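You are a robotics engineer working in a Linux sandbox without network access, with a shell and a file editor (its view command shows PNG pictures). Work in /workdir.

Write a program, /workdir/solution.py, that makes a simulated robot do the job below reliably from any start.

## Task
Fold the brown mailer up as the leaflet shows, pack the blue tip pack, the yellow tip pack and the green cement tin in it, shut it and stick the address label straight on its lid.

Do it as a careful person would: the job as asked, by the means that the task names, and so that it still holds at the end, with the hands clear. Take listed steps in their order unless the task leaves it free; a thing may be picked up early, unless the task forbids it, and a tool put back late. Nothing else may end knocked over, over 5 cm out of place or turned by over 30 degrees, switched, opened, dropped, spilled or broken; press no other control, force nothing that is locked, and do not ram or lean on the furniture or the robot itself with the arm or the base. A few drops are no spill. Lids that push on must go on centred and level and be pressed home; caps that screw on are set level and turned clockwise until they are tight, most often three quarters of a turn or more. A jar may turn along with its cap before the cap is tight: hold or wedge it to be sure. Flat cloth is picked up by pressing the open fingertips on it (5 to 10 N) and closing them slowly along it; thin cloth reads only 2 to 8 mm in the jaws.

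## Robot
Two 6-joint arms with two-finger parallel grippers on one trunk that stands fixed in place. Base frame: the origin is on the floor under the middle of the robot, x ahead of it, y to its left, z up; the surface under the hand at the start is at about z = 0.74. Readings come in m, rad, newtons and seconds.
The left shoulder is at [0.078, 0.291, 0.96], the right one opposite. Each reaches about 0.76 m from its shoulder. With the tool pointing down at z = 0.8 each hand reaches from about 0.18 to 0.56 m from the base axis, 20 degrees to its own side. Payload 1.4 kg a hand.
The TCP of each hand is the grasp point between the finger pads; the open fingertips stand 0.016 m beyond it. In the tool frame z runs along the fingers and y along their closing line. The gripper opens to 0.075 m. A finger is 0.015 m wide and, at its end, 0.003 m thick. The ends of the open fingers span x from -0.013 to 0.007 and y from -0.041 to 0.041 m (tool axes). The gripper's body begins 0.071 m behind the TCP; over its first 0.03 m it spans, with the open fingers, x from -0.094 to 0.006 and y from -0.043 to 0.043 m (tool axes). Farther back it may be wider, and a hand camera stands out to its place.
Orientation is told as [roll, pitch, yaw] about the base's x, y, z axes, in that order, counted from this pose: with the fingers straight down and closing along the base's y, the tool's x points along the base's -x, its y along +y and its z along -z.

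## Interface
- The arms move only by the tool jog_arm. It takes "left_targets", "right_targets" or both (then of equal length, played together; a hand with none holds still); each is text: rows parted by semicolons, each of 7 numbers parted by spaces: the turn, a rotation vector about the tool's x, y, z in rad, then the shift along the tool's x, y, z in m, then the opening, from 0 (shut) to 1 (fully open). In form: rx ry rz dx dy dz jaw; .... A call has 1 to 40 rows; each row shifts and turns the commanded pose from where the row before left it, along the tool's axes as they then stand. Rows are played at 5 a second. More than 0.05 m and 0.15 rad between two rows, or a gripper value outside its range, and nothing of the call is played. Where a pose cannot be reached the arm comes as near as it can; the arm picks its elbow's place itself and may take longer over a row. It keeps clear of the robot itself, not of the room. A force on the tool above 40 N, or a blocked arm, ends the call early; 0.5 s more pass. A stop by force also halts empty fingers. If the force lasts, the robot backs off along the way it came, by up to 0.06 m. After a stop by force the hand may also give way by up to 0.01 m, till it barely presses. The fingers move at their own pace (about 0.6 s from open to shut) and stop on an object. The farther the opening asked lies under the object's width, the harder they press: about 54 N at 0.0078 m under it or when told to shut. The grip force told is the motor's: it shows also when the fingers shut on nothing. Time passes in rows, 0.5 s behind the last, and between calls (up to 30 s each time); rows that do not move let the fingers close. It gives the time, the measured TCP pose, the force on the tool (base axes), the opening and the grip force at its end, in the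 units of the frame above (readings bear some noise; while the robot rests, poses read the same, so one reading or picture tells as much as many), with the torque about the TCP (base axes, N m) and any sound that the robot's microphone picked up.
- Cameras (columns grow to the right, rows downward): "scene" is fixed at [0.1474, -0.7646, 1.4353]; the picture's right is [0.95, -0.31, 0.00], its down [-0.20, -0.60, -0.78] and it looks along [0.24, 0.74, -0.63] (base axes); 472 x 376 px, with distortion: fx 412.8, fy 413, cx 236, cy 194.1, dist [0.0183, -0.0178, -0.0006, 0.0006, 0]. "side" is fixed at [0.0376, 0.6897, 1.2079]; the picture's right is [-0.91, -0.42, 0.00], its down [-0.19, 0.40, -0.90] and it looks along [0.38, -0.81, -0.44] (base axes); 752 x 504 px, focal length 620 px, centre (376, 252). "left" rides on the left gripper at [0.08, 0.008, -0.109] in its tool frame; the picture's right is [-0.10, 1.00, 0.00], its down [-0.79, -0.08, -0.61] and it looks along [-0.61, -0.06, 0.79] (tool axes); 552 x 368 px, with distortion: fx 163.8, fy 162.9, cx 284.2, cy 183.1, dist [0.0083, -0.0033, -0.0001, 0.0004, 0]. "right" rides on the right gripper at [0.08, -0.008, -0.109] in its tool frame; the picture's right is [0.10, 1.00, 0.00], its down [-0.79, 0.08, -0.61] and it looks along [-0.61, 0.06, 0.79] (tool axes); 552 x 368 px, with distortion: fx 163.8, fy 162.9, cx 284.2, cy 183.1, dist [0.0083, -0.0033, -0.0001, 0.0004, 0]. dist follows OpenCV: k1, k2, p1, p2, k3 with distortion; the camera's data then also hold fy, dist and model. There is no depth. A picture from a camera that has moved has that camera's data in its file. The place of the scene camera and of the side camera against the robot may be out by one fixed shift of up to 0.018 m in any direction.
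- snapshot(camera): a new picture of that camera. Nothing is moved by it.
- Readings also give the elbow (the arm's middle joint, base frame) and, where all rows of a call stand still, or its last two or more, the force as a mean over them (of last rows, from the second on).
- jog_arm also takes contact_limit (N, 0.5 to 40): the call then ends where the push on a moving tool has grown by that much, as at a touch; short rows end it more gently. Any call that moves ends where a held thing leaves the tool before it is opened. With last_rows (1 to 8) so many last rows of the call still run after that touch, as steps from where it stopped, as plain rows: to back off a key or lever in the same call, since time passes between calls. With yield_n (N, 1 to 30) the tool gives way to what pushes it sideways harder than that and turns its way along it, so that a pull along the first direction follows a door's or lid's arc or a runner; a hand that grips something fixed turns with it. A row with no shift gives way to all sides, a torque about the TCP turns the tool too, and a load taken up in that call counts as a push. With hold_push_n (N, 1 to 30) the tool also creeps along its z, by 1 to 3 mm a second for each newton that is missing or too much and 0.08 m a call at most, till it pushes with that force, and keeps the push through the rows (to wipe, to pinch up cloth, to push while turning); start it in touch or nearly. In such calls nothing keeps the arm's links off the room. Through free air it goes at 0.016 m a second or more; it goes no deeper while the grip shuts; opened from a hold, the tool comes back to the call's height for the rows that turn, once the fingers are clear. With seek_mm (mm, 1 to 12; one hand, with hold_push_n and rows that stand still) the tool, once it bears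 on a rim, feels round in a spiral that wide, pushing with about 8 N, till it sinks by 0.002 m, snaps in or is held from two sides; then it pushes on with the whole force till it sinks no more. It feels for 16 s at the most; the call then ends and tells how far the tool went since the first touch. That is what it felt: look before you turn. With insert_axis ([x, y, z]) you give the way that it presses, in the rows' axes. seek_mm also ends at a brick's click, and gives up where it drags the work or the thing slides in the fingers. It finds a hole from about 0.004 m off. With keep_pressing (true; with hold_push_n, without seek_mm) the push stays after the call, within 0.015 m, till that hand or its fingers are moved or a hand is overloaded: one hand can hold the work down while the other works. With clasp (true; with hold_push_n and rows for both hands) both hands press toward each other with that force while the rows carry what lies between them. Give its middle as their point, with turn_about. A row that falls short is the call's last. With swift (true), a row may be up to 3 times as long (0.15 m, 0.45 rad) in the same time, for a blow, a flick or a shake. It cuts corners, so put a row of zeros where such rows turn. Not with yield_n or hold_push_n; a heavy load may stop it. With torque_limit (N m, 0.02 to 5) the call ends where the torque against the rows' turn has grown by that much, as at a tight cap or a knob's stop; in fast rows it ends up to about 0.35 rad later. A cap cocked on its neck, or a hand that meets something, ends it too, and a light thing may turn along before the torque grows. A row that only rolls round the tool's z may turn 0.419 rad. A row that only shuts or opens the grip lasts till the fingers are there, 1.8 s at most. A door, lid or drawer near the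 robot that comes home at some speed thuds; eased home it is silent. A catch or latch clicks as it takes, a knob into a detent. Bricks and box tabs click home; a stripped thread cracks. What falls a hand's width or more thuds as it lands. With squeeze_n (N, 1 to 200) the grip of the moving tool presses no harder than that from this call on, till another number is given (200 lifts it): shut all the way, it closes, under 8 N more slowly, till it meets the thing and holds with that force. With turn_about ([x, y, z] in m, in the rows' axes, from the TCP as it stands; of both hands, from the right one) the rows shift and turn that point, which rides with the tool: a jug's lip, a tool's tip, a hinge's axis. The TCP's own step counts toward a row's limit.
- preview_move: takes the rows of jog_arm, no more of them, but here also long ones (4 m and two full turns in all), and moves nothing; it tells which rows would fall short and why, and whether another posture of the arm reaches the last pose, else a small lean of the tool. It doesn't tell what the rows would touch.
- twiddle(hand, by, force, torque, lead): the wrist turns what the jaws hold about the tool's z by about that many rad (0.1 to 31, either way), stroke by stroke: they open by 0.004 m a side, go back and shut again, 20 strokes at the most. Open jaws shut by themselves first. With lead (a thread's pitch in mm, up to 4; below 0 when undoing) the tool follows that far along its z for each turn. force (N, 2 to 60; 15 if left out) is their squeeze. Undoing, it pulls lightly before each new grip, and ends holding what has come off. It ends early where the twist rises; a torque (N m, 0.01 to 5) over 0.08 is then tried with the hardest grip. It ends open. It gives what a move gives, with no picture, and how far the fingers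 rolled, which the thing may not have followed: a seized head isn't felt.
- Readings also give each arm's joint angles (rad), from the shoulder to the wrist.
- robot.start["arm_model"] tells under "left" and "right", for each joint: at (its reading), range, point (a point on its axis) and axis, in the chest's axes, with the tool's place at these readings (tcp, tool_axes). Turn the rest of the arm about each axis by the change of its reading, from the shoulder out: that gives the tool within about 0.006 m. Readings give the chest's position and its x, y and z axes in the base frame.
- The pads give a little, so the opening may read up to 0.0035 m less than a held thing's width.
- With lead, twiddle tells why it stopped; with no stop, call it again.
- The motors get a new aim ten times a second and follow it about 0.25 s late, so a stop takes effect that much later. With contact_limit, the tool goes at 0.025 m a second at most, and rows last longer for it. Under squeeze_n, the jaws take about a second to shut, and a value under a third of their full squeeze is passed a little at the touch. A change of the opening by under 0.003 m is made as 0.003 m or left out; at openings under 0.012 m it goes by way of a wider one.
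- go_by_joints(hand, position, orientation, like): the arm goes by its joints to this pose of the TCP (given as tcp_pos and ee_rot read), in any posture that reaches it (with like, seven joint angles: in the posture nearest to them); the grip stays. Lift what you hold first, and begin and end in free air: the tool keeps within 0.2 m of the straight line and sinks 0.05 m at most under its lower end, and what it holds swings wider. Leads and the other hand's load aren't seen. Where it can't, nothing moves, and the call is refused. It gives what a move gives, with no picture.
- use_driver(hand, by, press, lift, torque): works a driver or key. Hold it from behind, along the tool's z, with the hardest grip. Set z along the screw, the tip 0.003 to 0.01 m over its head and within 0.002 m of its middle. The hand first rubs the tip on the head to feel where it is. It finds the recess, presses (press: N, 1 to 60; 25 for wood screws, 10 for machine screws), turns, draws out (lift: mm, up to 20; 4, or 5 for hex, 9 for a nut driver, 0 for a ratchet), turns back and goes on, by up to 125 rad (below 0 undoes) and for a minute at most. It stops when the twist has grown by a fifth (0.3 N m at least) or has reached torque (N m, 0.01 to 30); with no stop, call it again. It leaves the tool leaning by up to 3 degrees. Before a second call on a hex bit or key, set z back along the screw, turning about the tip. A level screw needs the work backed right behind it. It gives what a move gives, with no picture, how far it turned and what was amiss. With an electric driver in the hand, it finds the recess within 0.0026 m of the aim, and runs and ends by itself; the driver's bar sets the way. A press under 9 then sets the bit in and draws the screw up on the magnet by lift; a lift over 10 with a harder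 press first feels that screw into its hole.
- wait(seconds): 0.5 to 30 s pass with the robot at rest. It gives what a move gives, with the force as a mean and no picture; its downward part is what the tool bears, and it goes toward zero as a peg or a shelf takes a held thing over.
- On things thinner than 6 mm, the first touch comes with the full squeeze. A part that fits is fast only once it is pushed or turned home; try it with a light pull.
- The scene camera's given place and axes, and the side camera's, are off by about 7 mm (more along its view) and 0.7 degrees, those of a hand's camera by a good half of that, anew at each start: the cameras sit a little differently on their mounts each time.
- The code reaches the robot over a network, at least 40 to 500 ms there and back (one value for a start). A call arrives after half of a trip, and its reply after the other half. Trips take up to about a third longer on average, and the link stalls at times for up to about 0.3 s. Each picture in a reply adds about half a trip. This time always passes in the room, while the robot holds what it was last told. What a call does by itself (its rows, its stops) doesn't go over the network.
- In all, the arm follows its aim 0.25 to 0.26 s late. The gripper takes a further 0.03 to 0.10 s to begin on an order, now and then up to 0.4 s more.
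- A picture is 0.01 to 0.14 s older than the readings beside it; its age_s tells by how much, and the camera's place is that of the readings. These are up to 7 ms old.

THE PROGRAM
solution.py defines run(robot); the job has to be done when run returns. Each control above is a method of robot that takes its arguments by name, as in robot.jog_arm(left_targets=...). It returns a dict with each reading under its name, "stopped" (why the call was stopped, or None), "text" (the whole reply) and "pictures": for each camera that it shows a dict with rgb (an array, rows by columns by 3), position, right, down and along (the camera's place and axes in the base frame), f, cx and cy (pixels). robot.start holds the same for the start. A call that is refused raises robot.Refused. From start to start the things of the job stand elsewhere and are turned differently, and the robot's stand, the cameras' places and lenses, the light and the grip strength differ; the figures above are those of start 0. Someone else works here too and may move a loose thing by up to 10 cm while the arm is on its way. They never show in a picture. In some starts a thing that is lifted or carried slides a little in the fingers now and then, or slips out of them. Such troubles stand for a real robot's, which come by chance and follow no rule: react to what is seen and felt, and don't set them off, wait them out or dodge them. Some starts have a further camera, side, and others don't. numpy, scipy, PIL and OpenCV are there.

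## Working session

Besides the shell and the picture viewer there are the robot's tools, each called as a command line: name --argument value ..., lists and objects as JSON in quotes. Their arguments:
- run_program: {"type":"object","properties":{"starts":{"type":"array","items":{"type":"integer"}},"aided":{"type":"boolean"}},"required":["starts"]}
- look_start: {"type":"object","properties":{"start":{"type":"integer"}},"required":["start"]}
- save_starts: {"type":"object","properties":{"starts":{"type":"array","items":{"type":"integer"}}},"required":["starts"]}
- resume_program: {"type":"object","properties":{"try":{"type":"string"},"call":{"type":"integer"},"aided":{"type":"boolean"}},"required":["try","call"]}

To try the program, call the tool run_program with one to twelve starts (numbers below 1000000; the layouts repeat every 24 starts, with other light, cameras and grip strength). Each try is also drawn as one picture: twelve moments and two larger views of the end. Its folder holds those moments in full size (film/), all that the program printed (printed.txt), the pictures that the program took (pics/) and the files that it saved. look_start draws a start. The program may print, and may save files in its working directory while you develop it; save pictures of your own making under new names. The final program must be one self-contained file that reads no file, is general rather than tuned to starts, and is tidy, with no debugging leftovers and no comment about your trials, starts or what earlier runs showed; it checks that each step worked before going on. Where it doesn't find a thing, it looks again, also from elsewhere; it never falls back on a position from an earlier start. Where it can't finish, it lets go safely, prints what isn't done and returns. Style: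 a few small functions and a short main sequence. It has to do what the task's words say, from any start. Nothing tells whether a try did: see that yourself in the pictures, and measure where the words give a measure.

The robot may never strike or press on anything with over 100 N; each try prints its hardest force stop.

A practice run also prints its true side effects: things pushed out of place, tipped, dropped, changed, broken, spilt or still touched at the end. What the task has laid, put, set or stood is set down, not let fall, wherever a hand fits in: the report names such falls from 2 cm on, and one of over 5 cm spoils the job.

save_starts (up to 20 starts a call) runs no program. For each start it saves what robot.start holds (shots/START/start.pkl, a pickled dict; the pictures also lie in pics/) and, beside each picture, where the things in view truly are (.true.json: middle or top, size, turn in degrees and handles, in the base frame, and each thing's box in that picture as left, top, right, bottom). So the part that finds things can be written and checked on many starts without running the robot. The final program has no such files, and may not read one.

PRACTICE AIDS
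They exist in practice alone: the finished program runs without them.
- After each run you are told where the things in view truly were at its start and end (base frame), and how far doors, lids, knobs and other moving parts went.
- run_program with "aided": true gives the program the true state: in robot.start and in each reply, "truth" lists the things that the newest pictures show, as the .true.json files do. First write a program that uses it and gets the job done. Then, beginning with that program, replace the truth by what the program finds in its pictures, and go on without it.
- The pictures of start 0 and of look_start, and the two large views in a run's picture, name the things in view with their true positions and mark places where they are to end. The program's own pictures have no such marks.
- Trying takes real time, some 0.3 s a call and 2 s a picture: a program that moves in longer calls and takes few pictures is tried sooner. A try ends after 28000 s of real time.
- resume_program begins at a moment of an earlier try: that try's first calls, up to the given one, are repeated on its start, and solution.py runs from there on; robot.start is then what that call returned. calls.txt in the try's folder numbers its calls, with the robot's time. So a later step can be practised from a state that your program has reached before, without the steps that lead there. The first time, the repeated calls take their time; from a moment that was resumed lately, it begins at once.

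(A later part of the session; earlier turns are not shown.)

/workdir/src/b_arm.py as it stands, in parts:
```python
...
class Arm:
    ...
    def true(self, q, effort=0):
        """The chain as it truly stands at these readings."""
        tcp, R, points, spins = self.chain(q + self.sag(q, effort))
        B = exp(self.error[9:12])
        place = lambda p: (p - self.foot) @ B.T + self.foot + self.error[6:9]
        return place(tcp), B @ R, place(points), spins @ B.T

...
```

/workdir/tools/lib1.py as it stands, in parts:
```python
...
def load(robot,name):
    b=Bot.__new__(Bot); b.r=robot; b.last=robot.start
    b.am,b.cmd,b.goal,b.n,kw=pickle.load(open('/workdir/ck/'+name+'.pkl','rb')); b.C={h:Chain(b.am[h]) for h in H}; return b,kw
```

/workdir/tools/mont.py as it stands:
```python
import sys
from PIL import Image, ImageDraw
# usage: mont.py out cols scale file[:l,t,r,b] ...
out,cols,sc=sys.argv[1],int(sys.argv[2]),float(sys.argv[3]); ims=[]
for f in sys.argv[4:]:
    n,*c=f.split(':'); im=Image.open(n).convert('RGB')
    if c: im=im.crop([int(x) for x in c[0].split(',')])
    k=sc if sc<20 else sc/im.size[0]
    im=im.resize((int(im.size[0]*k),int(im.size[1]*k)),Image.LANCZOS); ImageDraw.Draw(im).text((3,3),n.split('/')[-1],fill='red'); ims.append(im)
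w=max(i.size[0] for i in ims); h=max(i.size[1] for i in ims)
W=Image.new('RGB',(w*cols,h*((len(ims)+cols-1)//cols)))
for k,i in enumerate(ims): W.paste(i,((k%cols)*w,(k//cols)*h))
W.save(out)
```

View /workdir/v/ends.png

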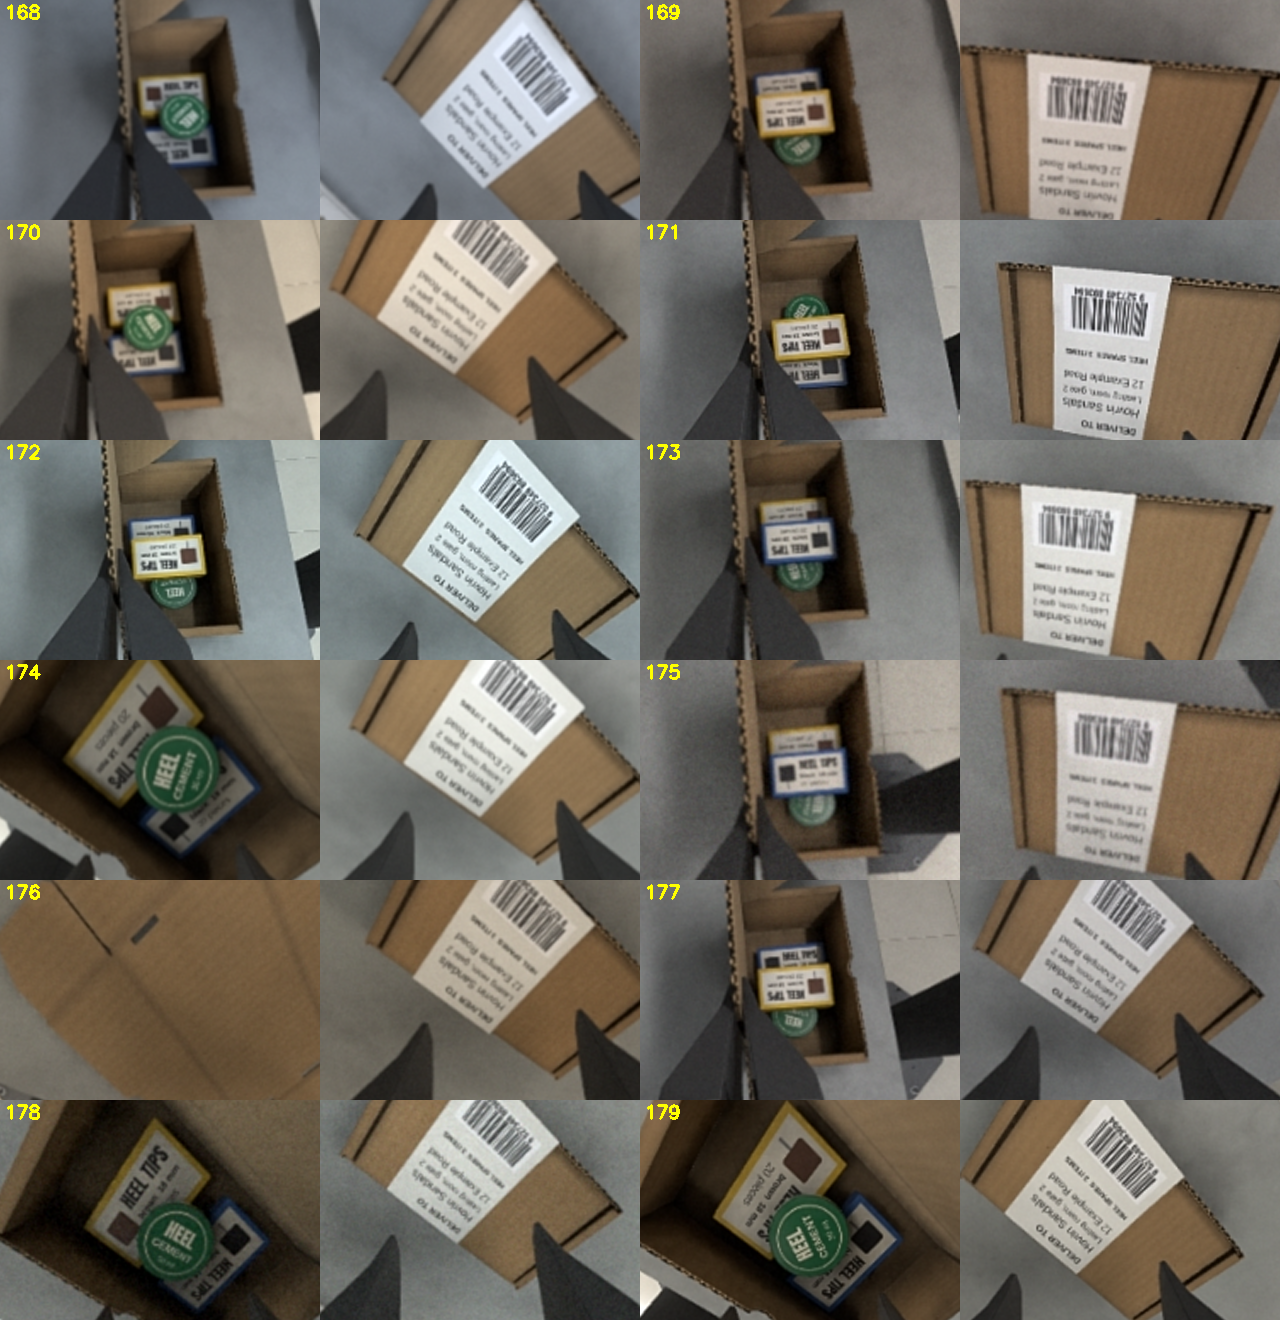

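```bash
cd /workdir; ls v | head -80
```

```text
a.png
b.png
ends.png
f016_start10.png
f016_start11.png
f016_start20.png
f017_start0.png
f017_start11.png
f017_start5.png
f10.png
f11.png
f20.png
flat.png
layouts.png
m.png
scenes0.png
scenes1.png
t.png
```

```bash
cd /workdir && python3 - <<'E'
import json,glob
for f in sorted(glob.glob('shots/0/pics/*.true.json'))[:1]+sorted(glob.glob('shots/0/*.true.json'))[:1]:
    print(f); j=json.load(open(f))
    for t in (j if isinstance(j,list) else j.get('things',j)):
        s=json.dumps(t)
        if 'label' in s or 'lid' in s or 'inside' in s or 'leaflet' in s: print(s[:420])
E
ls shots/0 shots/0/pics; tail -5 runs/158_start176/calls.txt | cut -c1-200
```

```text
shots/0/pics/000_left.true.json
{"name": "brown mailer inside", "top": [0.392, -0.08, 0.743], "size": [0.152, 0.086], "yaw": -34.0}
{"name": "address label", "centre": [0.302, -0.386, 0.815], "size": [0.076, 0.114, 0.0], "yaw": -101.0, "tilt": 0, "foot_top_z": [0.814, 0.816], "box": [11, 113, 86, 163]}
{"name": "brown mailer left lid wing", "centre": [0.398, 0.133, 0.741], "handles": [[0.38, 0.158, 0.741]], "moves": "turns", "axis": [0.56, 0.83, 0.0], "pivot": [0.42, 0.117, 0.741], "now": 0.0, "shut_open": [90.0, 0.0], "box": [265, 131, 304, 159]}
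shots/0:
pics
start.pkl

shots/0/pics:
000_left.json
000_left.png
000_left.true.json
000_right.json
000_right.png
000_right.true.json
000_scene.json
000_scene.png
000_scene.true.json
000_side.json
000_side.png
000_side.true.json
631 1057.1 s snapshot
632 1057.2 s snapshot
633 1057.6 s snapshot
634 1059.2 s jog_arm
635 1062.6 s jog_arm
```

```bash
cd /workdir && python3 - <<'E'
import glob,json,numpy as np,cv2
d='runs/158_start176'
fs=sorted(glob.glob(d+'/pics/*_left.png'),key=lambda f:int(f.split('/')[-1].split('_')[0]))
out=[]
for f in fs:
    j=json.load(open(f[:-4]+'.json')); pos=np.array(j['position'])
    if int(f.split('/')[-1].split('_')[0])>420 and abs(pos[0]-.38)<.09 and abs(pos[1])<.1:
        im=cv2.imread(f).astype(float); b,g,r=im[...,0],im[...,1],im[...,2]
        out.append((((g>r*1.3)&(g>b*1.05)&(g>30)).sum(),f))
out.sort(reverse=True); print(out[:4])
a=cv2.imread(out[0][1])
# closest views of the leaflet in any run
c=[]
for f in glob.glob('runs/0[0-9][0-9]_start*/pics/*_left.json')+glob.glob('runs/0[0-9][0-9]_start*/pics/*_right.json'):
    j=json.load(open(f))
    if j['position'][0]>.5 and j['along'][0]>.6: c.append((j['position'][0]+.2*j['along'][0],f))
c.sort(reverse=True); print(c[:6])
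ims=[a]+[cv2.imread(f[:-5]+'.png') for _,f in c[:1]]
cv2.imwrite('v/m.png',np.hstack([cv2.resize(i,None,fx=1.3,fy=1.3,interpolation=cv2.INTER_CUBIC) for i in ims]))
E
```

```text
[(np.int64(6523), 'runs/158_start176/pics/634_left.png'), (np.int64(3416), 'runs/158_start176/pics/541_left.png'), (np.int64(3413), 'runs/158_start176/pics/542_left.png'), (np.int64(3275), 'runs/158_start176/pics/649_left.png')]
[(0.7196199999999999, 'runs/003_start0/pics/007_right.json')]
```

View /workdir/v/m.png

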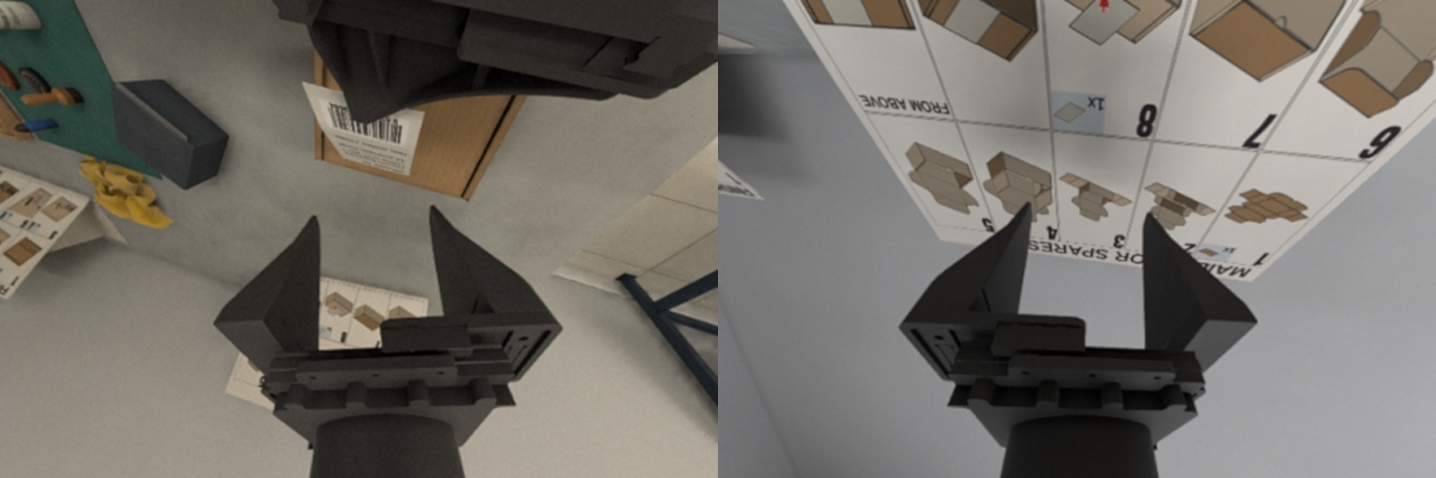

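View /workdir/runs/158_start176/pics/541_left.png

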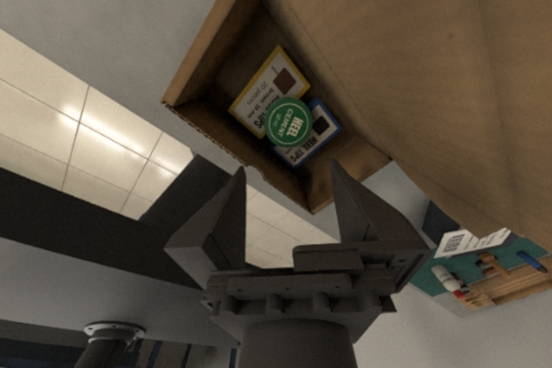

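```bash
cd /workdir && cat src/e_move.py
```

```text
# ---------------------------------------------------------------- moving

NONE = np.zeros(3)
DOWN = np.diag([-1., 1, -1])
HEEL, TOE, PALM = TIP + .006 * U, TIP - .006 * U, np.array([.006, 0, -.057])
OTHER = {'left': 'right', 'right': 'left'}
FINGERS = np.flatnonzero(HAND[:, 2] > -.045)
TIPS = np.flatnonzero(HAND[:, 2] > -.01)
Option = namedtuple('Option', 'index grade cost true told margins')


class Failed(Exception):
    """A step did not work out."""


class Aim:
    """Where a point of a hand is to be in the mailer's frame, and the force it is to exert there.
    With finger -1 or 1, the point rides on that finger."""

    def __init__(self, p, R, jaw=0., force=NONE, point=TIP, finger=0):
        self.p, self.R, self.jaw, self.force = np.array(p, float), R, jaw, np.array(force, float)
        self.point, self.finger = point, finger

    @property
    def spot(self):
        return self.point + V * self.finger * self.jaw / 2

    @property
    def tcp(self):
        return self.p - self.R @ self.spot

    def but(self, **changes):
        return Aim(**{**vars(self), **changes})

    def by(self, shift, **changes):
        return self.but(p=self.p + shift, **changes)

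    def on(self, point, finger=0):
        """The same pose, told by another point of the hand."""
        same = self.but(point=point, finger=finger)
        return same.by(self.tcp - same.tcp)

    def moved(self, R, t):
        return self.but(p=R @ self.p + t, R=R @ self.R, force=R @ self.force)

    def turned(self, point, axis, degrees):
        R = turn(axis, degrees)
        return self.moved(R, point - R @ point)

    def toward(self, end, step, push):
        """Aims on the straight way to another one, at most a step and a change of force apart."""
        start = self.on(end.point, end.finger)
        spin = log(start.R.T @ end.R)
        n = int(max(norm(end.p - start.p) / step, norm(spin) / .1, norm(end.force - start.force) / push,
                    abs(end.jaw - start.jaw) / .02) - 1e-6) + 1
        return [Aim(start.p + (end.p - start.p) * k, start.R @ exp(spin * k), start.jaw + (end.jaw - start.jaw) * k,
                    start.force + (end.force - start.force) * k, end.point, end.finger) for k in np.arange(1, n + 1) / n]


def stepped(start, way):
    """The poses from a start along a way, each within one row of the one before."""
    poses = [start]
    for p, R, jaw in way:
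        p0, R0, _ = poses[-1]
        spin = log(R0.T @ R)
        n = int(max(norm(p - p0) / .048, norm(spin) / .145)) + 1
        poses += [(p0 + (p - p0) * k, R0 @ exp(spin * k), jaw) for k in np.arange(1, n + 1) / n]
    return poses


def row(before, after):
    (p0, R0, _), (p, R, jaw) = before, after
    return ' '.join(f'{x:.6f}' for x in (*log(R0.T @ R), *(p - p0) @ R0, min(jaw / OPEN, 1)))


def graded(margins, ample):
    """A score for margins: the worst one counts most, and none counts beyond what is ample."""
    share = np.minimum(margins / ample, 1)
    return share.min(-1) + .1 * share.mean(-1)


class Mover:
    """Drives the soft arms. It needs arms, pose (the mailer's frame), angles and blocks."""
    AMPLE = np.array([.2, .01, .01, .01, .02])

    def __init__(self, robot):
        self.robot, self.last, self.clicks = robot, robot.start, 0
        self.command, self.goal, self.wanted, self.loads = {}, {}, {}, {}

    def joints(self, hand):
        return np.array(self.last[hand + '_joint angles'])[JOINTS]

    def measured(self, hand):
        """The tool's pose as it is read, and the opening last asked for."""
        R = Rotation.from_euler('xyz', self.last[hand + '_ee_rot']).as_matrix() @ DOWN
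        return np.array(self.last[hand + '_tcp_pos']), R, self.goal[hand].jaw if hand in self.goal else OPEN

    def anchor(self, hand):
        """Tells a hand to be where it is. Rows are relative, and after a stop it is not known just where they start from."""
        with suppress(self.robot.Refused):
            self.robot.go_by_joints(hand=hand, position=self.last[hand + '_tcp_pos'], orientation=self.last[hand + '_ee_rot'],
                                    like=self.last[hand + '_joint angles'])
        self.command[hand], self.wanted[hand] = self.measured(hand), self.joints(hand)

    def resume(self, *hands):
        """Takes the aims up from where the hands are."""
        for hand in hands:
            self.anchor(hand)
            self.goal[hand] = Aim(*self.arms[hand].true(self.joints(hand))[:2], self.command[hand][2], point=NONE)

    def astray(self, hand):
        """Whether a free hand is not where it is told to be."""
        return abs(self.joints(hand) - self.arms[hand].joints(*self.command[hand][:2])).max() > .025

    def aim(self, hand):
        """The hand's last aim."""
        R, t = self.pose
        return self.goal[hand].moved(R.T, -R.T @ t)

    def felt(self, hand):
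        """The last aim as it came true: where the hand has got to and what force it exerts."""
        arm, goal, q = self.arms[hand], self.goal[hand], self.joints(hand)
        give = arm.effort(np.tile(q, (3, 1)), np.eye(3), goal.spot).T / (GAIN * FRICTION)[:, None]
        force = goal.force + np.linalg.lstsq(give, (self.wanted[hand] - q) / FRICTION, rcond=None)[0]
        tcp, R = arm.true(q, arm.effort(q, force, goal.spot))[:2]
        return goal.but(p=tcp + R @ goal.spot, R=R, force=force).moved(self.pose[0].T, -self.pose[0].T @ self.pose[1])

    def solve(self, hand, aims):
        """Readings and joint torques for aims."""
        R, t = self.pose
        tcp, axes_, force, spot = (np.array([getattr(a, k) for a in aims]) for k in ('tcp', 'R', 'force', 'spot'))
        q, effort = self.arms[hand].readings(tcp @ R.T + t, R @ axes_, force @ R.T, spot)
        return q, effort * bearable(effort)[:, None]

    def holding(self, hand):
        return self.goal[hand].force[2] < -12

    def width(self, hand):
        return self.last[hand + '_width']

    def move(self, step=.02, push=6, squeeze=None, brace=False, **ways):
        """Takes one hand or both along straight lines through their aims.
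        With brace, the hand that holds the mailer down pushes back as hard as the other one pushes."""
        paths, plans = {}, {}
        for hand, way in ways.items():
            paths[hand] = aims = [self.aim(hand)]
            for end in way if isinstance(way, list) else [way]:
                aims += aims[-1].toward(end, step, push)
            if brace and self.holding(OTHER[hand]):
                hold = self.aim(OTHER[hand])
                paths[OTHER[hand]] = [hold.but(force=[*-.8 * a.force[:2], hold.force[2]]) for a in aims]
        for hand, aims in paths.items():
            q, effort = self.solve(hand, aims)
            if self.arms[hand].slack(q[1:]).min() < -.3:
                raise Failed(f'the {hand} hand cannot reach')
            rub, commands = np.zeros(6), []
            for change, command in zip(np.diff(q, axis=0), (q + effort / GAIN)[1:]):
                rub = np.where(abs(change) > 5e-4 if hand in ways else False, np.sign(change) * FRICTION, rub)
                commands.append(command + rub)
            plans[hand] = commands, [a.jaw for a in aims[1:]], q[-1], aims[-1]
        self.play(plans, **{'squeeze_n': squeeze} if squeeze else {})

    def play(self, plans, **limits):
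        """Sends joint commands as poses of the tool."""
        ways = {}
        for hand, (commands, jaws, self.wanted[hand], end) in plans.items():
            arm, self.goal[hand] = self.arms[hand], end.moved(*self.pose)
            commands = np.clip(commands, np.maximum(arm.low + .02, [-9, -9, CRANK + .24, -9, -9, -9]), arm.high - .02)
            ways[hand] = list(zip(*arm.chain(commands)[:2], jaws))
        while ways:
            ways = self.send(ways, limits)

    def send(self, ways, limits):
        """Makes one call, and gives what is left of the ways. Card that slides out of the jaws only interrupts them."""
        ways = {hand: stepped(self.command[hand], way) for hand, way in ways.items()}
        count = max(map(len, ways.values()))
        ways = {hand: (way + way[-1:] * count)[:count] for hand, way in ways.items()}
        self.last = self.robot.jog_arm(**{hand + '_targets': ';'.join(map(row, way, way[1:41])) for hand, way in ways.items()}, **limits)
        self.clicks += self.last['text'].count('click')
        trouble = self.last['stopped'] or ('out of reach' if 'out of reach' in self.last['text'] else '')
        slipped = re.search(r'row (\d+).*left the tool', trouble)
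        if slipped and not self.loads:
            told, wanted = self.command, dict(self.wanted)
            self.command = {hand: self.measured(hand) for hand in HANDS}
            for hand in set(HANDS) - set(ways):
                self.send({hand: [told[hand]]}, limits)
            for hand in ways:
                self.anchor(hand)
            self.wanted = wanted
            return {hand: way[int(slipped[1]):] for hand, way in ways.items()}
        if trouble:
            self.resume(*HANDS)
            raise Failed(f'a move was cut short: {trouble}')
        self.command.update({hand: way[:41][-1] for hand, way in ways.items()})
        return {hand: way[41:] for hand, way in ways.items() if count > 41}

    def follow(self, hand, at, marks, limit=10, steer=.5):
        """Tracks the aims at(mark) of a fold, and learns on the way how hard the card resists."""
        ahead = lambda m: unit(at(m + .5).p - at(m - .5).p)
        along, across = 0, NONE
        for before, mark in zip(marks, marks[1:]):
            self.move(**{hand: [at(m).but(force=at(m).force + along * ahead(m) + across) for m in ((before + mark) / 2, mark)]},
                      brace=True)
            extra = self.felt(hand).force - at(mark).force
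            self.trace('step', hand, mark)
            if norm(extra) > limit:
                raise Failed('the card is jammed')
            along = extra @ ahead(mark)
            across = steer * (extra - along * ahead(mark))

    # ---- finding room for the hands

    def margins(self, hand, q, jaws, states, touch=()):
        """For readings [..., step, joint]: the margins to joint ends, table, stand, card and other things."""
        R, t = self.pose
        centres, radii = self.arms[hand].balls(q, jaws)
        local, n = (centres - t) @ R, len(HAND)
        working = np.r_[FINGERS, n + len(LINKS):len(radii)]
        card = np.full(q.shape[:-1], 1.)
        for k, state in enumerate(states):
            step = k if len(states) > 1 else slice(None)
            for name, gaps in card_gaps(local[..., step, :, :], radii, {**self.angles, **state}).items():
                card[..., step] = np.minimum(card[..., step], np.delete(gaps, working if name in touch else [], -1).min(-1))
        things = np.min([(block.gaps(centres) - radii).min(-1) for name, block in self.blocks().items() if name not in touch], 0)
        return np.stack([self.arms[hand].slack(q), np.delete(centres[..., 2] - radii, TIPS, -1).min(-1) - TABLE,
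                         (np.maximum(centres[..., :n, 0] - .17, centres[..., :n, 2] - .85) - radii[:n]).min(-1),
                         card, things], -1)

    def rank(self, hand, options, states, touch=(), keep=12, least=0):
        """The best of some options, each a cost and a list of aims: score, aims, true and commanded spheres."""
        arm, (costs, ways) = self.arms[hand], zip(*options)
        q, effort = (x.reshape(len(ways), -1, 6) for x in self.solve(hand, [a for way in ways for a in way]))
        able = np.flatnonzero(np.minimum(arm.slack(q), arm.slack(q + effort / GAIN) + .1).min(1) > least)
        if not len(able):
            raise Failed(f'the {hand} hand cannot reach')
        jaws = np.array([[a.jaw for a in way] for way in ways])
        steps = np.arange(max(len(states), q.shape[1])) % q.shape[1]
        margins = self.margins(hand, q[able][:, steps], jaws[able][:, steps], states, touch).min(1)
        grades, costs = graded(margins, self.AMPLE), np.array(costs)[able]
        return [Option(k, grades[i], costs[i], arm.balls(q[k], jaws[k]), arm.balls((q + effort / GAIN)[k], OPEN), margins[i])
                for i in np.argsort(costs - grades)[:keep] for k in [able[i]]]

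    def pair(self, first, second):
        """The indices of the two ranked options, one for each hand, that go best together."""
        def score(a, b, gap=1.):
            return min(a.grade, b.grade, 1.1 * (gap - .015) / .025) + .1 * (a.grade + b.grade) - a.cost - b.cost
        best = -np.inf, None, None
        for a, b in sorted(product(first, second), key=lambda both: -score(*both))[:8000]:
            if score(a, b) <= best[0]:
                break
            gap = gap_between(a.told, b.told).min()
            if score(a, b, gap) > best[0]:
                best = max(best, (score(a, b, min(gap, gap_between(a.true, b.true).min())), a, b), key=lambda found: found[0])
        a, b = best[1:]
        self.trace('pair', a, b)
        return a.index, b.index

    def travel(self, hand, aim):
        """Takes a hand through free air to an aim, and sees that it gets there."""
        for _ in range(2):
            if self.astray(hand):
                self.trace('astray', hand)
                self.resume(hand)
            self.route(hand, aim)
            if not self.astray(hand):
                break

    def route(self, hand, aim):
        """Goes to an aim by the joints and around what is in the way. The hand leans if it cannot reach."""
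        arm, other, (R, t) = self.arms[hand], OTHER[hand], self.pose
        across = np.cross(aim.p + (t - arm.foot) @ R, Z)
        aims = [aim.turned(aim.p, across, lean).but(force=NONE) for lean in range(0, 25, 3)]
        ends = self.solve(hand, aims)[0]
        choice = np.minimum(arm.slack(ends), -.02).argmax()
        start, end, aim = self.wanted[hand], ends[choice], aims[choice]
        if arm.slack(end) < -.2:
            raise Failed(f'the {hand} hand cannot reach')
        blocked = [self.arms[other].balls(q, OPEN) for q in (self.joints(other), self.arms[other].joints(*self.command[other][:2]))]
        random, share = np.random.default_rng(0), np.linspace(0, 1, 7)[:, None]
        for count, spread in (1, 0), (40, .3), (150, .6):
            vias = start + (end - start) * np.array([[.3], [.7]]) + spread * np.array([.6, .7, .7, 1, 1, 1]) * (
                random.normal(size=(count, 1, 6)) + .4 * random.normal(size=(count, 2, 6)))
            nodes = np.concatenate([np.tile(start, (count, 1, 1)), vias, np.tile(end, (count, 1, 1))], 1)
            q = (nodes[:, :-1, None] + np.diff(nodes, axis=1)[:, :, None] * share).reshape(count, -1, 6)
            balls = arm.balls(q, OPEN)
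            gap = np.minimum(*(gap_between(balls, b) for b in blocked)) - .01
            low = (balls[0][..., 2] - balls[1]).min(-1) - TABLE
            margins = np.dstack([self.margins(hand, q, aim.jaw, [{}]), gap, low])
            ample = np.array([.1, .03, .02, .03, .04, .03, .035])
            tips = balls[0][..., :1, :]
            need = np.minimum(*(margins[0, k] + .1 * norm(tips - tips[0, k], axis=-1) for k in (0, -1)))
            need = np.minimum(need, ample * [0, 1, 1, 1, 1, 1, 1])
            lack = np.maximum((need - margins) / np.maximum(need, ample / 3), .1).max(1)
            best = (lack.max(1) + .03 * abs(np.diff(nodes, axis=1)).max(2).sum(1)).argmin()
            if lack[best].max() < .2:
                break
        self.trace('travel', hand, count, lack[best], margins[best])
        commands = [q for a, b in zip(nodes[best], nodes[best, 1:]) for q in np.linspace(a, b, int(abs(b - a).max() / .11) + 2)[1:]]
        jaws = np.where(np.arange(len(commands)) < len(commands) // 3, self.goal[hand].jaw, aim.jaw)
        self.play({hand: (commands, jaws, end, aim)})
```

```bash
cd /workdir && head -3 runs/158_start173/calls.txt; grep -v -E 'snapshot|jog_arm$' runs/158_start173/calls.txt | head -30; ls runs/158_start173/film
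```

```text
1 0.8 s go_by_joints
2 1.7 s go_by_joints
3 1.9 s snapshot
1 0.8 s go_by_joints
2 1.7 s go_by_joints
470 837.4 s go_by_joints
471 838.2 s go_by_joints
489 857.1 s go_by_joints
490 858.0 s go_by_joints
508 877.3 s go_by_joints
509 878.2 s go_by_joints
527 896.8 s go_by_joints
528 897.7 s go_by_joints
00_0s.png
01_183s.png
02_408s.png
03_705s.png
04_834s.png
05_874s.png
06_904s.png
07_987s.png
08_1071s.png
09_1126s.png
10_1156s.png
11_1225s.png
```

```bash
cd /workdir && sed -n 445,545p runs/158_start173/calls.txt | awk '{printf "%s:%s:%s ", $1,$2,substr($4,1,4)}'; echo; cat src/e_watch.py; python3 tools/mont.py v/m.png 3 0.8 runs/158_start173/film/04_834s.png runs/158_start173/film/05_874s.png runs/158_start173/film/06_904s.png
```

```text
445:787.9:snap 446:788.2:snap 447:788.6:snap 448:789.0:snap 449:798.2:jog_ 450:798.4:snap 451:798.8:snap 452:803.3:jog_ 453:804.4:jog_ 454:808.3:jog_ 455:808.5:snap 456:810.9:jog_ 457:811.0:snap 458:814.1:jog_ 459:817.1:jog_ 460:822.4:jog_ 461:822.5:snap 462:822.9:snap 463:823.3:snap 464:823.6:snap 465:823.9:snap 466:833.2:jog_ 467:833.3:snap 468:833.7:snap 469:836.5:jog_ 470:837.4:go_b 471:838.2:go_b 472:840.0:jog_ 473:841.9:jog_ 474:842.2:snap 475:842.5:snap 476:842.8:snap 477:843.1:snap 478:843.8:snap 479:844.1:snap 480:844.4:snap 481:844.7:snap 482:845.2:snap 483:845.6:snap 484:845.9:snap 485:853.0:jog_ 486:853.2:snap 487:853.5:snap 488:856.2:jog_ 489:857.1:go_b 490:858.0:go_b 491:860.0:jog_ 492:861.9:jog_ 493:862.1:snap 494:862.5:snap 495:862.8:snap 496:863.1:snap 497:863.8:snap 498:864.1:snap 499:864.5:snap 500:864.8:snap 501:865.4:snap 502:865.7:snap 503:866.0:snap 504:873.1:jog_ 505:873.3:snap 506:873.6:snap 507:876.3:jog_ 508:877.3:go_b 509:878.2:go_b 510:880.1:jog_ 511:882.0:jog_ 512:882.2:snap 513:882.5:snap 514:882.9:snap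 515:883.2:snap 516:883.8:snap 517:884.1:snap 518:884.5:snap 519:884.8:snap 520:885.4:snap 521:885.7:snap 522:886.2:snap 523:892.7:jog_ 524:892.9:snap 525:893.2:snap 526:895.9:jog_ 527:896.8:go_b 528:897.7:go_b 529:899.6:jog_ 530:901.5:jog_ 531:901.7:snap 532:902.0:snap 533:902.3:snap 534:902.6:snap 535:903.2:snap 536:903.5:snap 537:903.9:snap 538:904.2:snap 539:904.8:snap 540:905.1:snap 541:905.4:snap 542:912.1:jog_ 543:912.3:snap 544:912.7:snap 545:919.4:jog_ 


# ---------------------------------------------------------------- keeping track

SLOTS = {'left': slice(0, 18), 'right': slice(18, 36), 'scene': slice(36, 42), 'side': slice(42, 48)}
POSE, BENDS = slice(48, 51), slice(51, 67)
ARM_DOUBT = np.r_[rad([.35, .35, .4, 2.5, 1.3, 1.2]), .01, .003, .003, rad([.1, .3, .1]), [.004] * 3, rad([.3] * 3)]
ARM_BIAS = np.eye(18)[10] * rad(-.85)
CAMERA_DOUBT = np.r_[[.015] * 3, rad([.8] * 3)]


def placed(x, y, yaw):
    return turn(Z, yaw), np.array([x, y, TABLE])


def separation(a, b):
    return norm((a - b) * [1, 1, rad(.17)], axis=-1)


class Watcher(Mover):
    """Keeps one estimate, with its covariance, of the errors of arms and cameras and of the mailer's place and creases."""

    def __init__(self, robot):
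        super().__init__(robot)
        self.state, self.casts, self.things, self.locked, self.depth = np.zeros(BENDS.stop), {}, {}, {}, .69
        self.arms = {hand: Arm(robot.start['arm_model'][hand], np.array(robot.start['chest position']), self.state[SLOTS[hand]])
                     for hand in HANDS}
        self.fixed = [name for name in ('scene', 'side') if name in robot.start['pictures']]
        self.forget()
        self.resume(*HANDS)

    def forget(self):
        """Sets the estimate back to a flat blank somewhere in front of the robot."""
        self.angles = dict.fromkeys(CREASES, 0.)
        self.state[:] = np.r_[ARM_BIAS, ARM_BIAS, np.zeros(12), .4, 0, -90, np.zeros(len(CREASES))]
        self.cov = np.diag(np.r_[ARM_DOUBT, ARM_DOUBT, CAMERA_DOUBT, CAMERA_DOUBT, .02, .02, 4, np.ones(len(CREASES))] ** 2)

    @property
    def pose(self):
        return placed(*self.state[POSE])

    def blocks(self):
        """What the hands must keep off: the things found, and all that stands behind the work and beyond the feeder."""
        if LABEL not in self.things:
            return {'unknown': Block(np.array([.6, 0, TABLE]), 0, (.9, 2, .17))}
        label = self.things[LABEL]
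        return {**self.things, 'feeder': feeder_under(label), 'leaflet': Block(np.array([self.depth + .2, -.4, TABLE]), 0, (.4, 1.3, .7)),
                'tools': Block(np.array([.6, label.centre[1] - .55, TABLE]), 0, (.9, .8, .18))}

    def view(self, name):
        """A new picture of a camera."""
        picture, rider = self.robot.snapshot(camera=name)['pictures'][name], ()
        if name in HANDS:
            force, spot = self.pose[0] @ self.felt(name).force, self.goal[name].spot
            rider = self.arms[name], self.joints(name), self.arms[name].effort(self.joints(name), force, spot) * self.goal[name].force.any()
        view = View(name, picture, self.casts.setdefault(name, colour_cast(picture['rgb'])), self.state[SLOTS[name]], *rider)
        view.mask(*map(np.concatenate, zip(*(self.arms[h].balls(self.joints(h), self.width(h)) for h in HANDS))))
        return view

    def rows(self, view, solid):
        """The rim points of a view, and how they move across the rim with the state and with the camera's jitter."""
        panels, points, out = view.rim(solid)
        pixels, normals, pulls = view.across(points, out)
        by_state, by_jitter = np.zeros((len(points), len(self.state))), -np.c_[pulls, np.cross(points - view.position, pulls)]
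        by_state[:, SLOTS[view.name]] = by_jitter @ view.errors
        by_state[:, POSE] = np.c_[pulls[:, :2], rad(np.cross(points - self.pose[1], pulls)[:, 2])]
        by_state[:, BENDS] = solid.leverage(panels, points, pulls)
        return pixels, normals, norm(pulls, axis=1), by_state, by_jitter

    def refine(self, views, reaches=(2, 1, .5, .2, 0)):
        """Draws the estimate to the card's edges in the pictures. Gives the share of the edges that it has met."""
        self.state[BENDS] = [self.angles[name] for name in CREASES]
        prior, n = self.state.copy(), len(self.state)
        information = block_diag(np.linalg.inv(self.cov), *(np.diag(view.wobble ** -2) for view in views))
        for view in views:
            view.errors = view.sensitivity()
        for reach in reaches:
            solid, parts = Solid(self.pose, self.angles), []
            for k, view in enumerate(views):
                pixels, normals, zoom, by_state, by_jitter = self.rows(view, solid)
                if len(pixels):
                    noise = np.hypot(.35, .0005 * zoom)
                    window = np.clip(reach * np.sqrt(dot(by_state @ self.cov, by_state)), 1.5 + 2 * noise, 30)
                    parts.append((np.c_[by_state, np.kron(np.eye(len(views))[k], by_jitter)], view.card_edges(pixels, normals, window),
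                                  np.minimum(zoom / 1000, 1) / 3 / np.maximum(noise, window / 8) ** 2, np.maximum(noise, window / 4), noise))
            if not parts:
                return 0
            J, gaps, weights, scales, noise = map(np.concatenate, zip(*parts))
            met = np.isfinite(gaps)
            step, known, left = robust_fit(J[met], gaps[met], weights[met], scales[met], information,
                                           np.r_[prior - self.state, -np.ravel([view.jitter for view in views])])
            self.state += step[:n]
            self.angles.update(zip(CREASES, self.state[BENDS]))
            for view, change in zip(views, step[n:].reshape(-1, 6)):
                view.jitter += change
                view.locate()
        self.cov = np.linalg.inv(known)[:n, :n]
        self.trace('count', len(gaps))
        return (abs(left) < 2.5 * noise[met]).sum() / max(len(gaps), 30)

    def unsettle(self, shift, spin, **bends):
        """Forgets the creases' old doubts, and allows for a slide of the mailer."""
        self.cov[BENDS], self.cov[:, BENDS] = 0, 0
        self.angles.update(self.locked)
        bends.update(dict.fromkeys(self.locked, .3))
        self.cov[BENDS, BENDS] = np.diag([bends.get(name, np.clip(abs(self.angles[name]) / 4, .7, 2.5)) ** 2 for name in CREASES])
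        self.cov[POSE, POSE] += np.diag([shift, shift, spin]) ** 2

    def overlap(self, views, place=None, **angles):
        solid = Solid(self.pose if place is None else placed(*place), {**self.angles, **angles})
        return sum(view.overlap(solid) for view in views)

    def sight_fingers(self, views):
        """Places a hand's camera against its own open fingers, as these pictures show them."""
        view = views[0]
        tcp, T = view.arm.true(view.q)[:2]
        H = np.zeros((3, len(self.state)))
        H[:, SLOTS[view.name]][:, 12:] = -np.c_[np.eye(3), np.cross(np.eye(3), (tcp - view.position) @ T).T]
        gain = self.cov @ H.T @ np.linalg.inv(H @ self.cov @ H.T + np.eye(3) * .0006 ** 2)
        self.state += gain @ np.median([view.finger_shift() for view in views], 0)
        self.cov -= gain @ H @ self.cov
        for view in views:
            view.locate()

    def scan(self, views, spans):
        """Sets each of some creases to the angle within its span that suits the pictures best."""
        for name, span in spans.items():
            marks, expected = steps(*span, 5), self.angles[name]
            scores = [self.overlap(views, **{name: a}) - 2 * np.sqrt(abs(a - expected)) for a in (expected, *marks)]
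            self.angles[name] = (expected, *marks)[np.argmax(scores)]

    def search(self, views, spins=(-20, 0, 20)):
        """Finds the mailer anew, around the place where it was thought to be."""
        seeds = self.state[POSE] + list(product((-.07, 0, .07), (-.07, 0, .07), spins))
        seeds = sorted(seeds, key=partial(self.overlap, views))[-len(spins):]
        place = max((climb(partial(self.overlap, views), seed, [.03, .03, 10], 4) for seed in seeds), key=lambda found: found[1])[0]
        self.state[POSE] = place
        self.unsettle(.006, 2)

    def look(self, *names, spans=None):
        """Brings the estimate up to date with new pictures; if they do not fit, with all fixed cameras and then by a search.
        Gives how far the mailer was from its expected place."""
        prior, found = deepcopy((self.state, self.cov, self.angles)), []
        for effort in range(3):
            self.state[:], self.cov, self.angles = deepcopy(prior)
            if effort < 2:
                views = [self.view(name) for name in dict.fromkeys([*names, *self.fixed * effort])]
            else:
                self.search(views)
            self.scan(views, spans or {})
            self.unsettle(.004, 1.5, **dict.fromkeys(spans or {}, 5))
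            found.append((self.refine(views), deepcopy((self.state, self.cov, self.angles))))
            if found[-1][0] > .65:
                break
        met, estimate = max(found, key=lambda fit: fit[0])
        self.state[:], self.cov, self.angles = estimate if met > .4 else prior
        if met < .7:
            self.state[:POSE.start], self.cov = prior[0][:POSE.start], prior[1]
        self.trace('look', views, met)
        if met <= .4:
            raise Failed('the mailer is not to be made out')
        return separation(self.state[POSE], prior[0][POSE])

    def spot(self, name, views, within=1.):
        """A thing's rough place, from the pictures laid out on a level plane through it; None if it does not show.
        The smaller within is, the more closely it has to be at its last known place."""
        thing, cell = Block(Z * (TABLE + (FEEDER[2] if name == LABEL else SIZES[name][2] * .7)), 0, (*SIZES[name][:2], 1)), .003
        xs, ys = np.arange(.1 if name == LABEL else self.edge - .01, .9, cell), np.arange(*(-.65, -.05) if name == LABEL else (-.25, .6), cell)
        ground = xs[:, None, None] * U + ys[:, None] * V + thing.centre
        layers = np.array([sample(view.strength(name), view.project(ground)) for view in views])
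        seen = np.isfinite(layers).sum(0)
        plan = np.nansum(layers, 0) / np.maximum(seen, 1)
        plan = np.where(seen > 0, plan, np.median(plan[seen > 0]) if seen.any() else 0).astype(np.float32)
        patch = np.arange(-35, 36)[:, None, None] * cell * U + np.arange(-35, 36)[:, None] * cell * V + thing.centre
        found, odds = [], 0
        if name in self.things:
            away = norm((ground - self.things[name].centre)[..., :2], axis=-1)
            odds = .08 * np.exp(-(away / .015) ** 2) - .25 * (away / within) ** 2
        for yaw in range(-140, -39, 5) if name == LABEL else [0] if name == TIN else range(0, 180, 10):
            gap = thing._replace(yaw=yaw).gaps(patch)
            rim, rest = abs(gap + .002) < .005, ((gap > .012) & (gap < .022)) | ((gap < -.014) & (name != TIN))
            if name == LABEL:
                rim, rest = gap < 0, (gap > .003) & (feeder_under(thing._replace(yaw=yaw)).gaps(patch - Z * .03) < 0)
            scores = cv2.filter2D(plan, -1, (rim / rim.sum() - rest / rest.sum()).astype(np.float32)) + odds
            i, j = np.unravel_index(scores.argmax(), scores.shape)
            found.append((scores[i, j], xs[i], ys[j], yaw))
        score, *place = max(found)
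        self.trace('spot', name, score)
        return place if score > (.35 if name == LABEL else .15) else None

    def find(self, name, views, near=None):
        """Finds a thing in the pictures; a view from near by has the last word on its place."""
        place = self.spot(name, views, .15) or name != LABEL and self.spot(name, views)
        if not place:
            raise Failed(f'the {name} is not to be seen')
        thing = Block(Z * (TABLE + (FEEDER[2] if name == LABEL else SIZES[name][2] / 2)), 0, SIZES[name])
        for width, chosen in (.005, views), (.0025, views), (.0015, [near] if near else views):
            place = matched(name, chosen, lambda p: [thing.moved(*p).corners()], place, [1, 1, 1000 * (name != TIN)], width)[0]
        self.things[name] = thing.moved(*place)
        self.trace('found', name)
```

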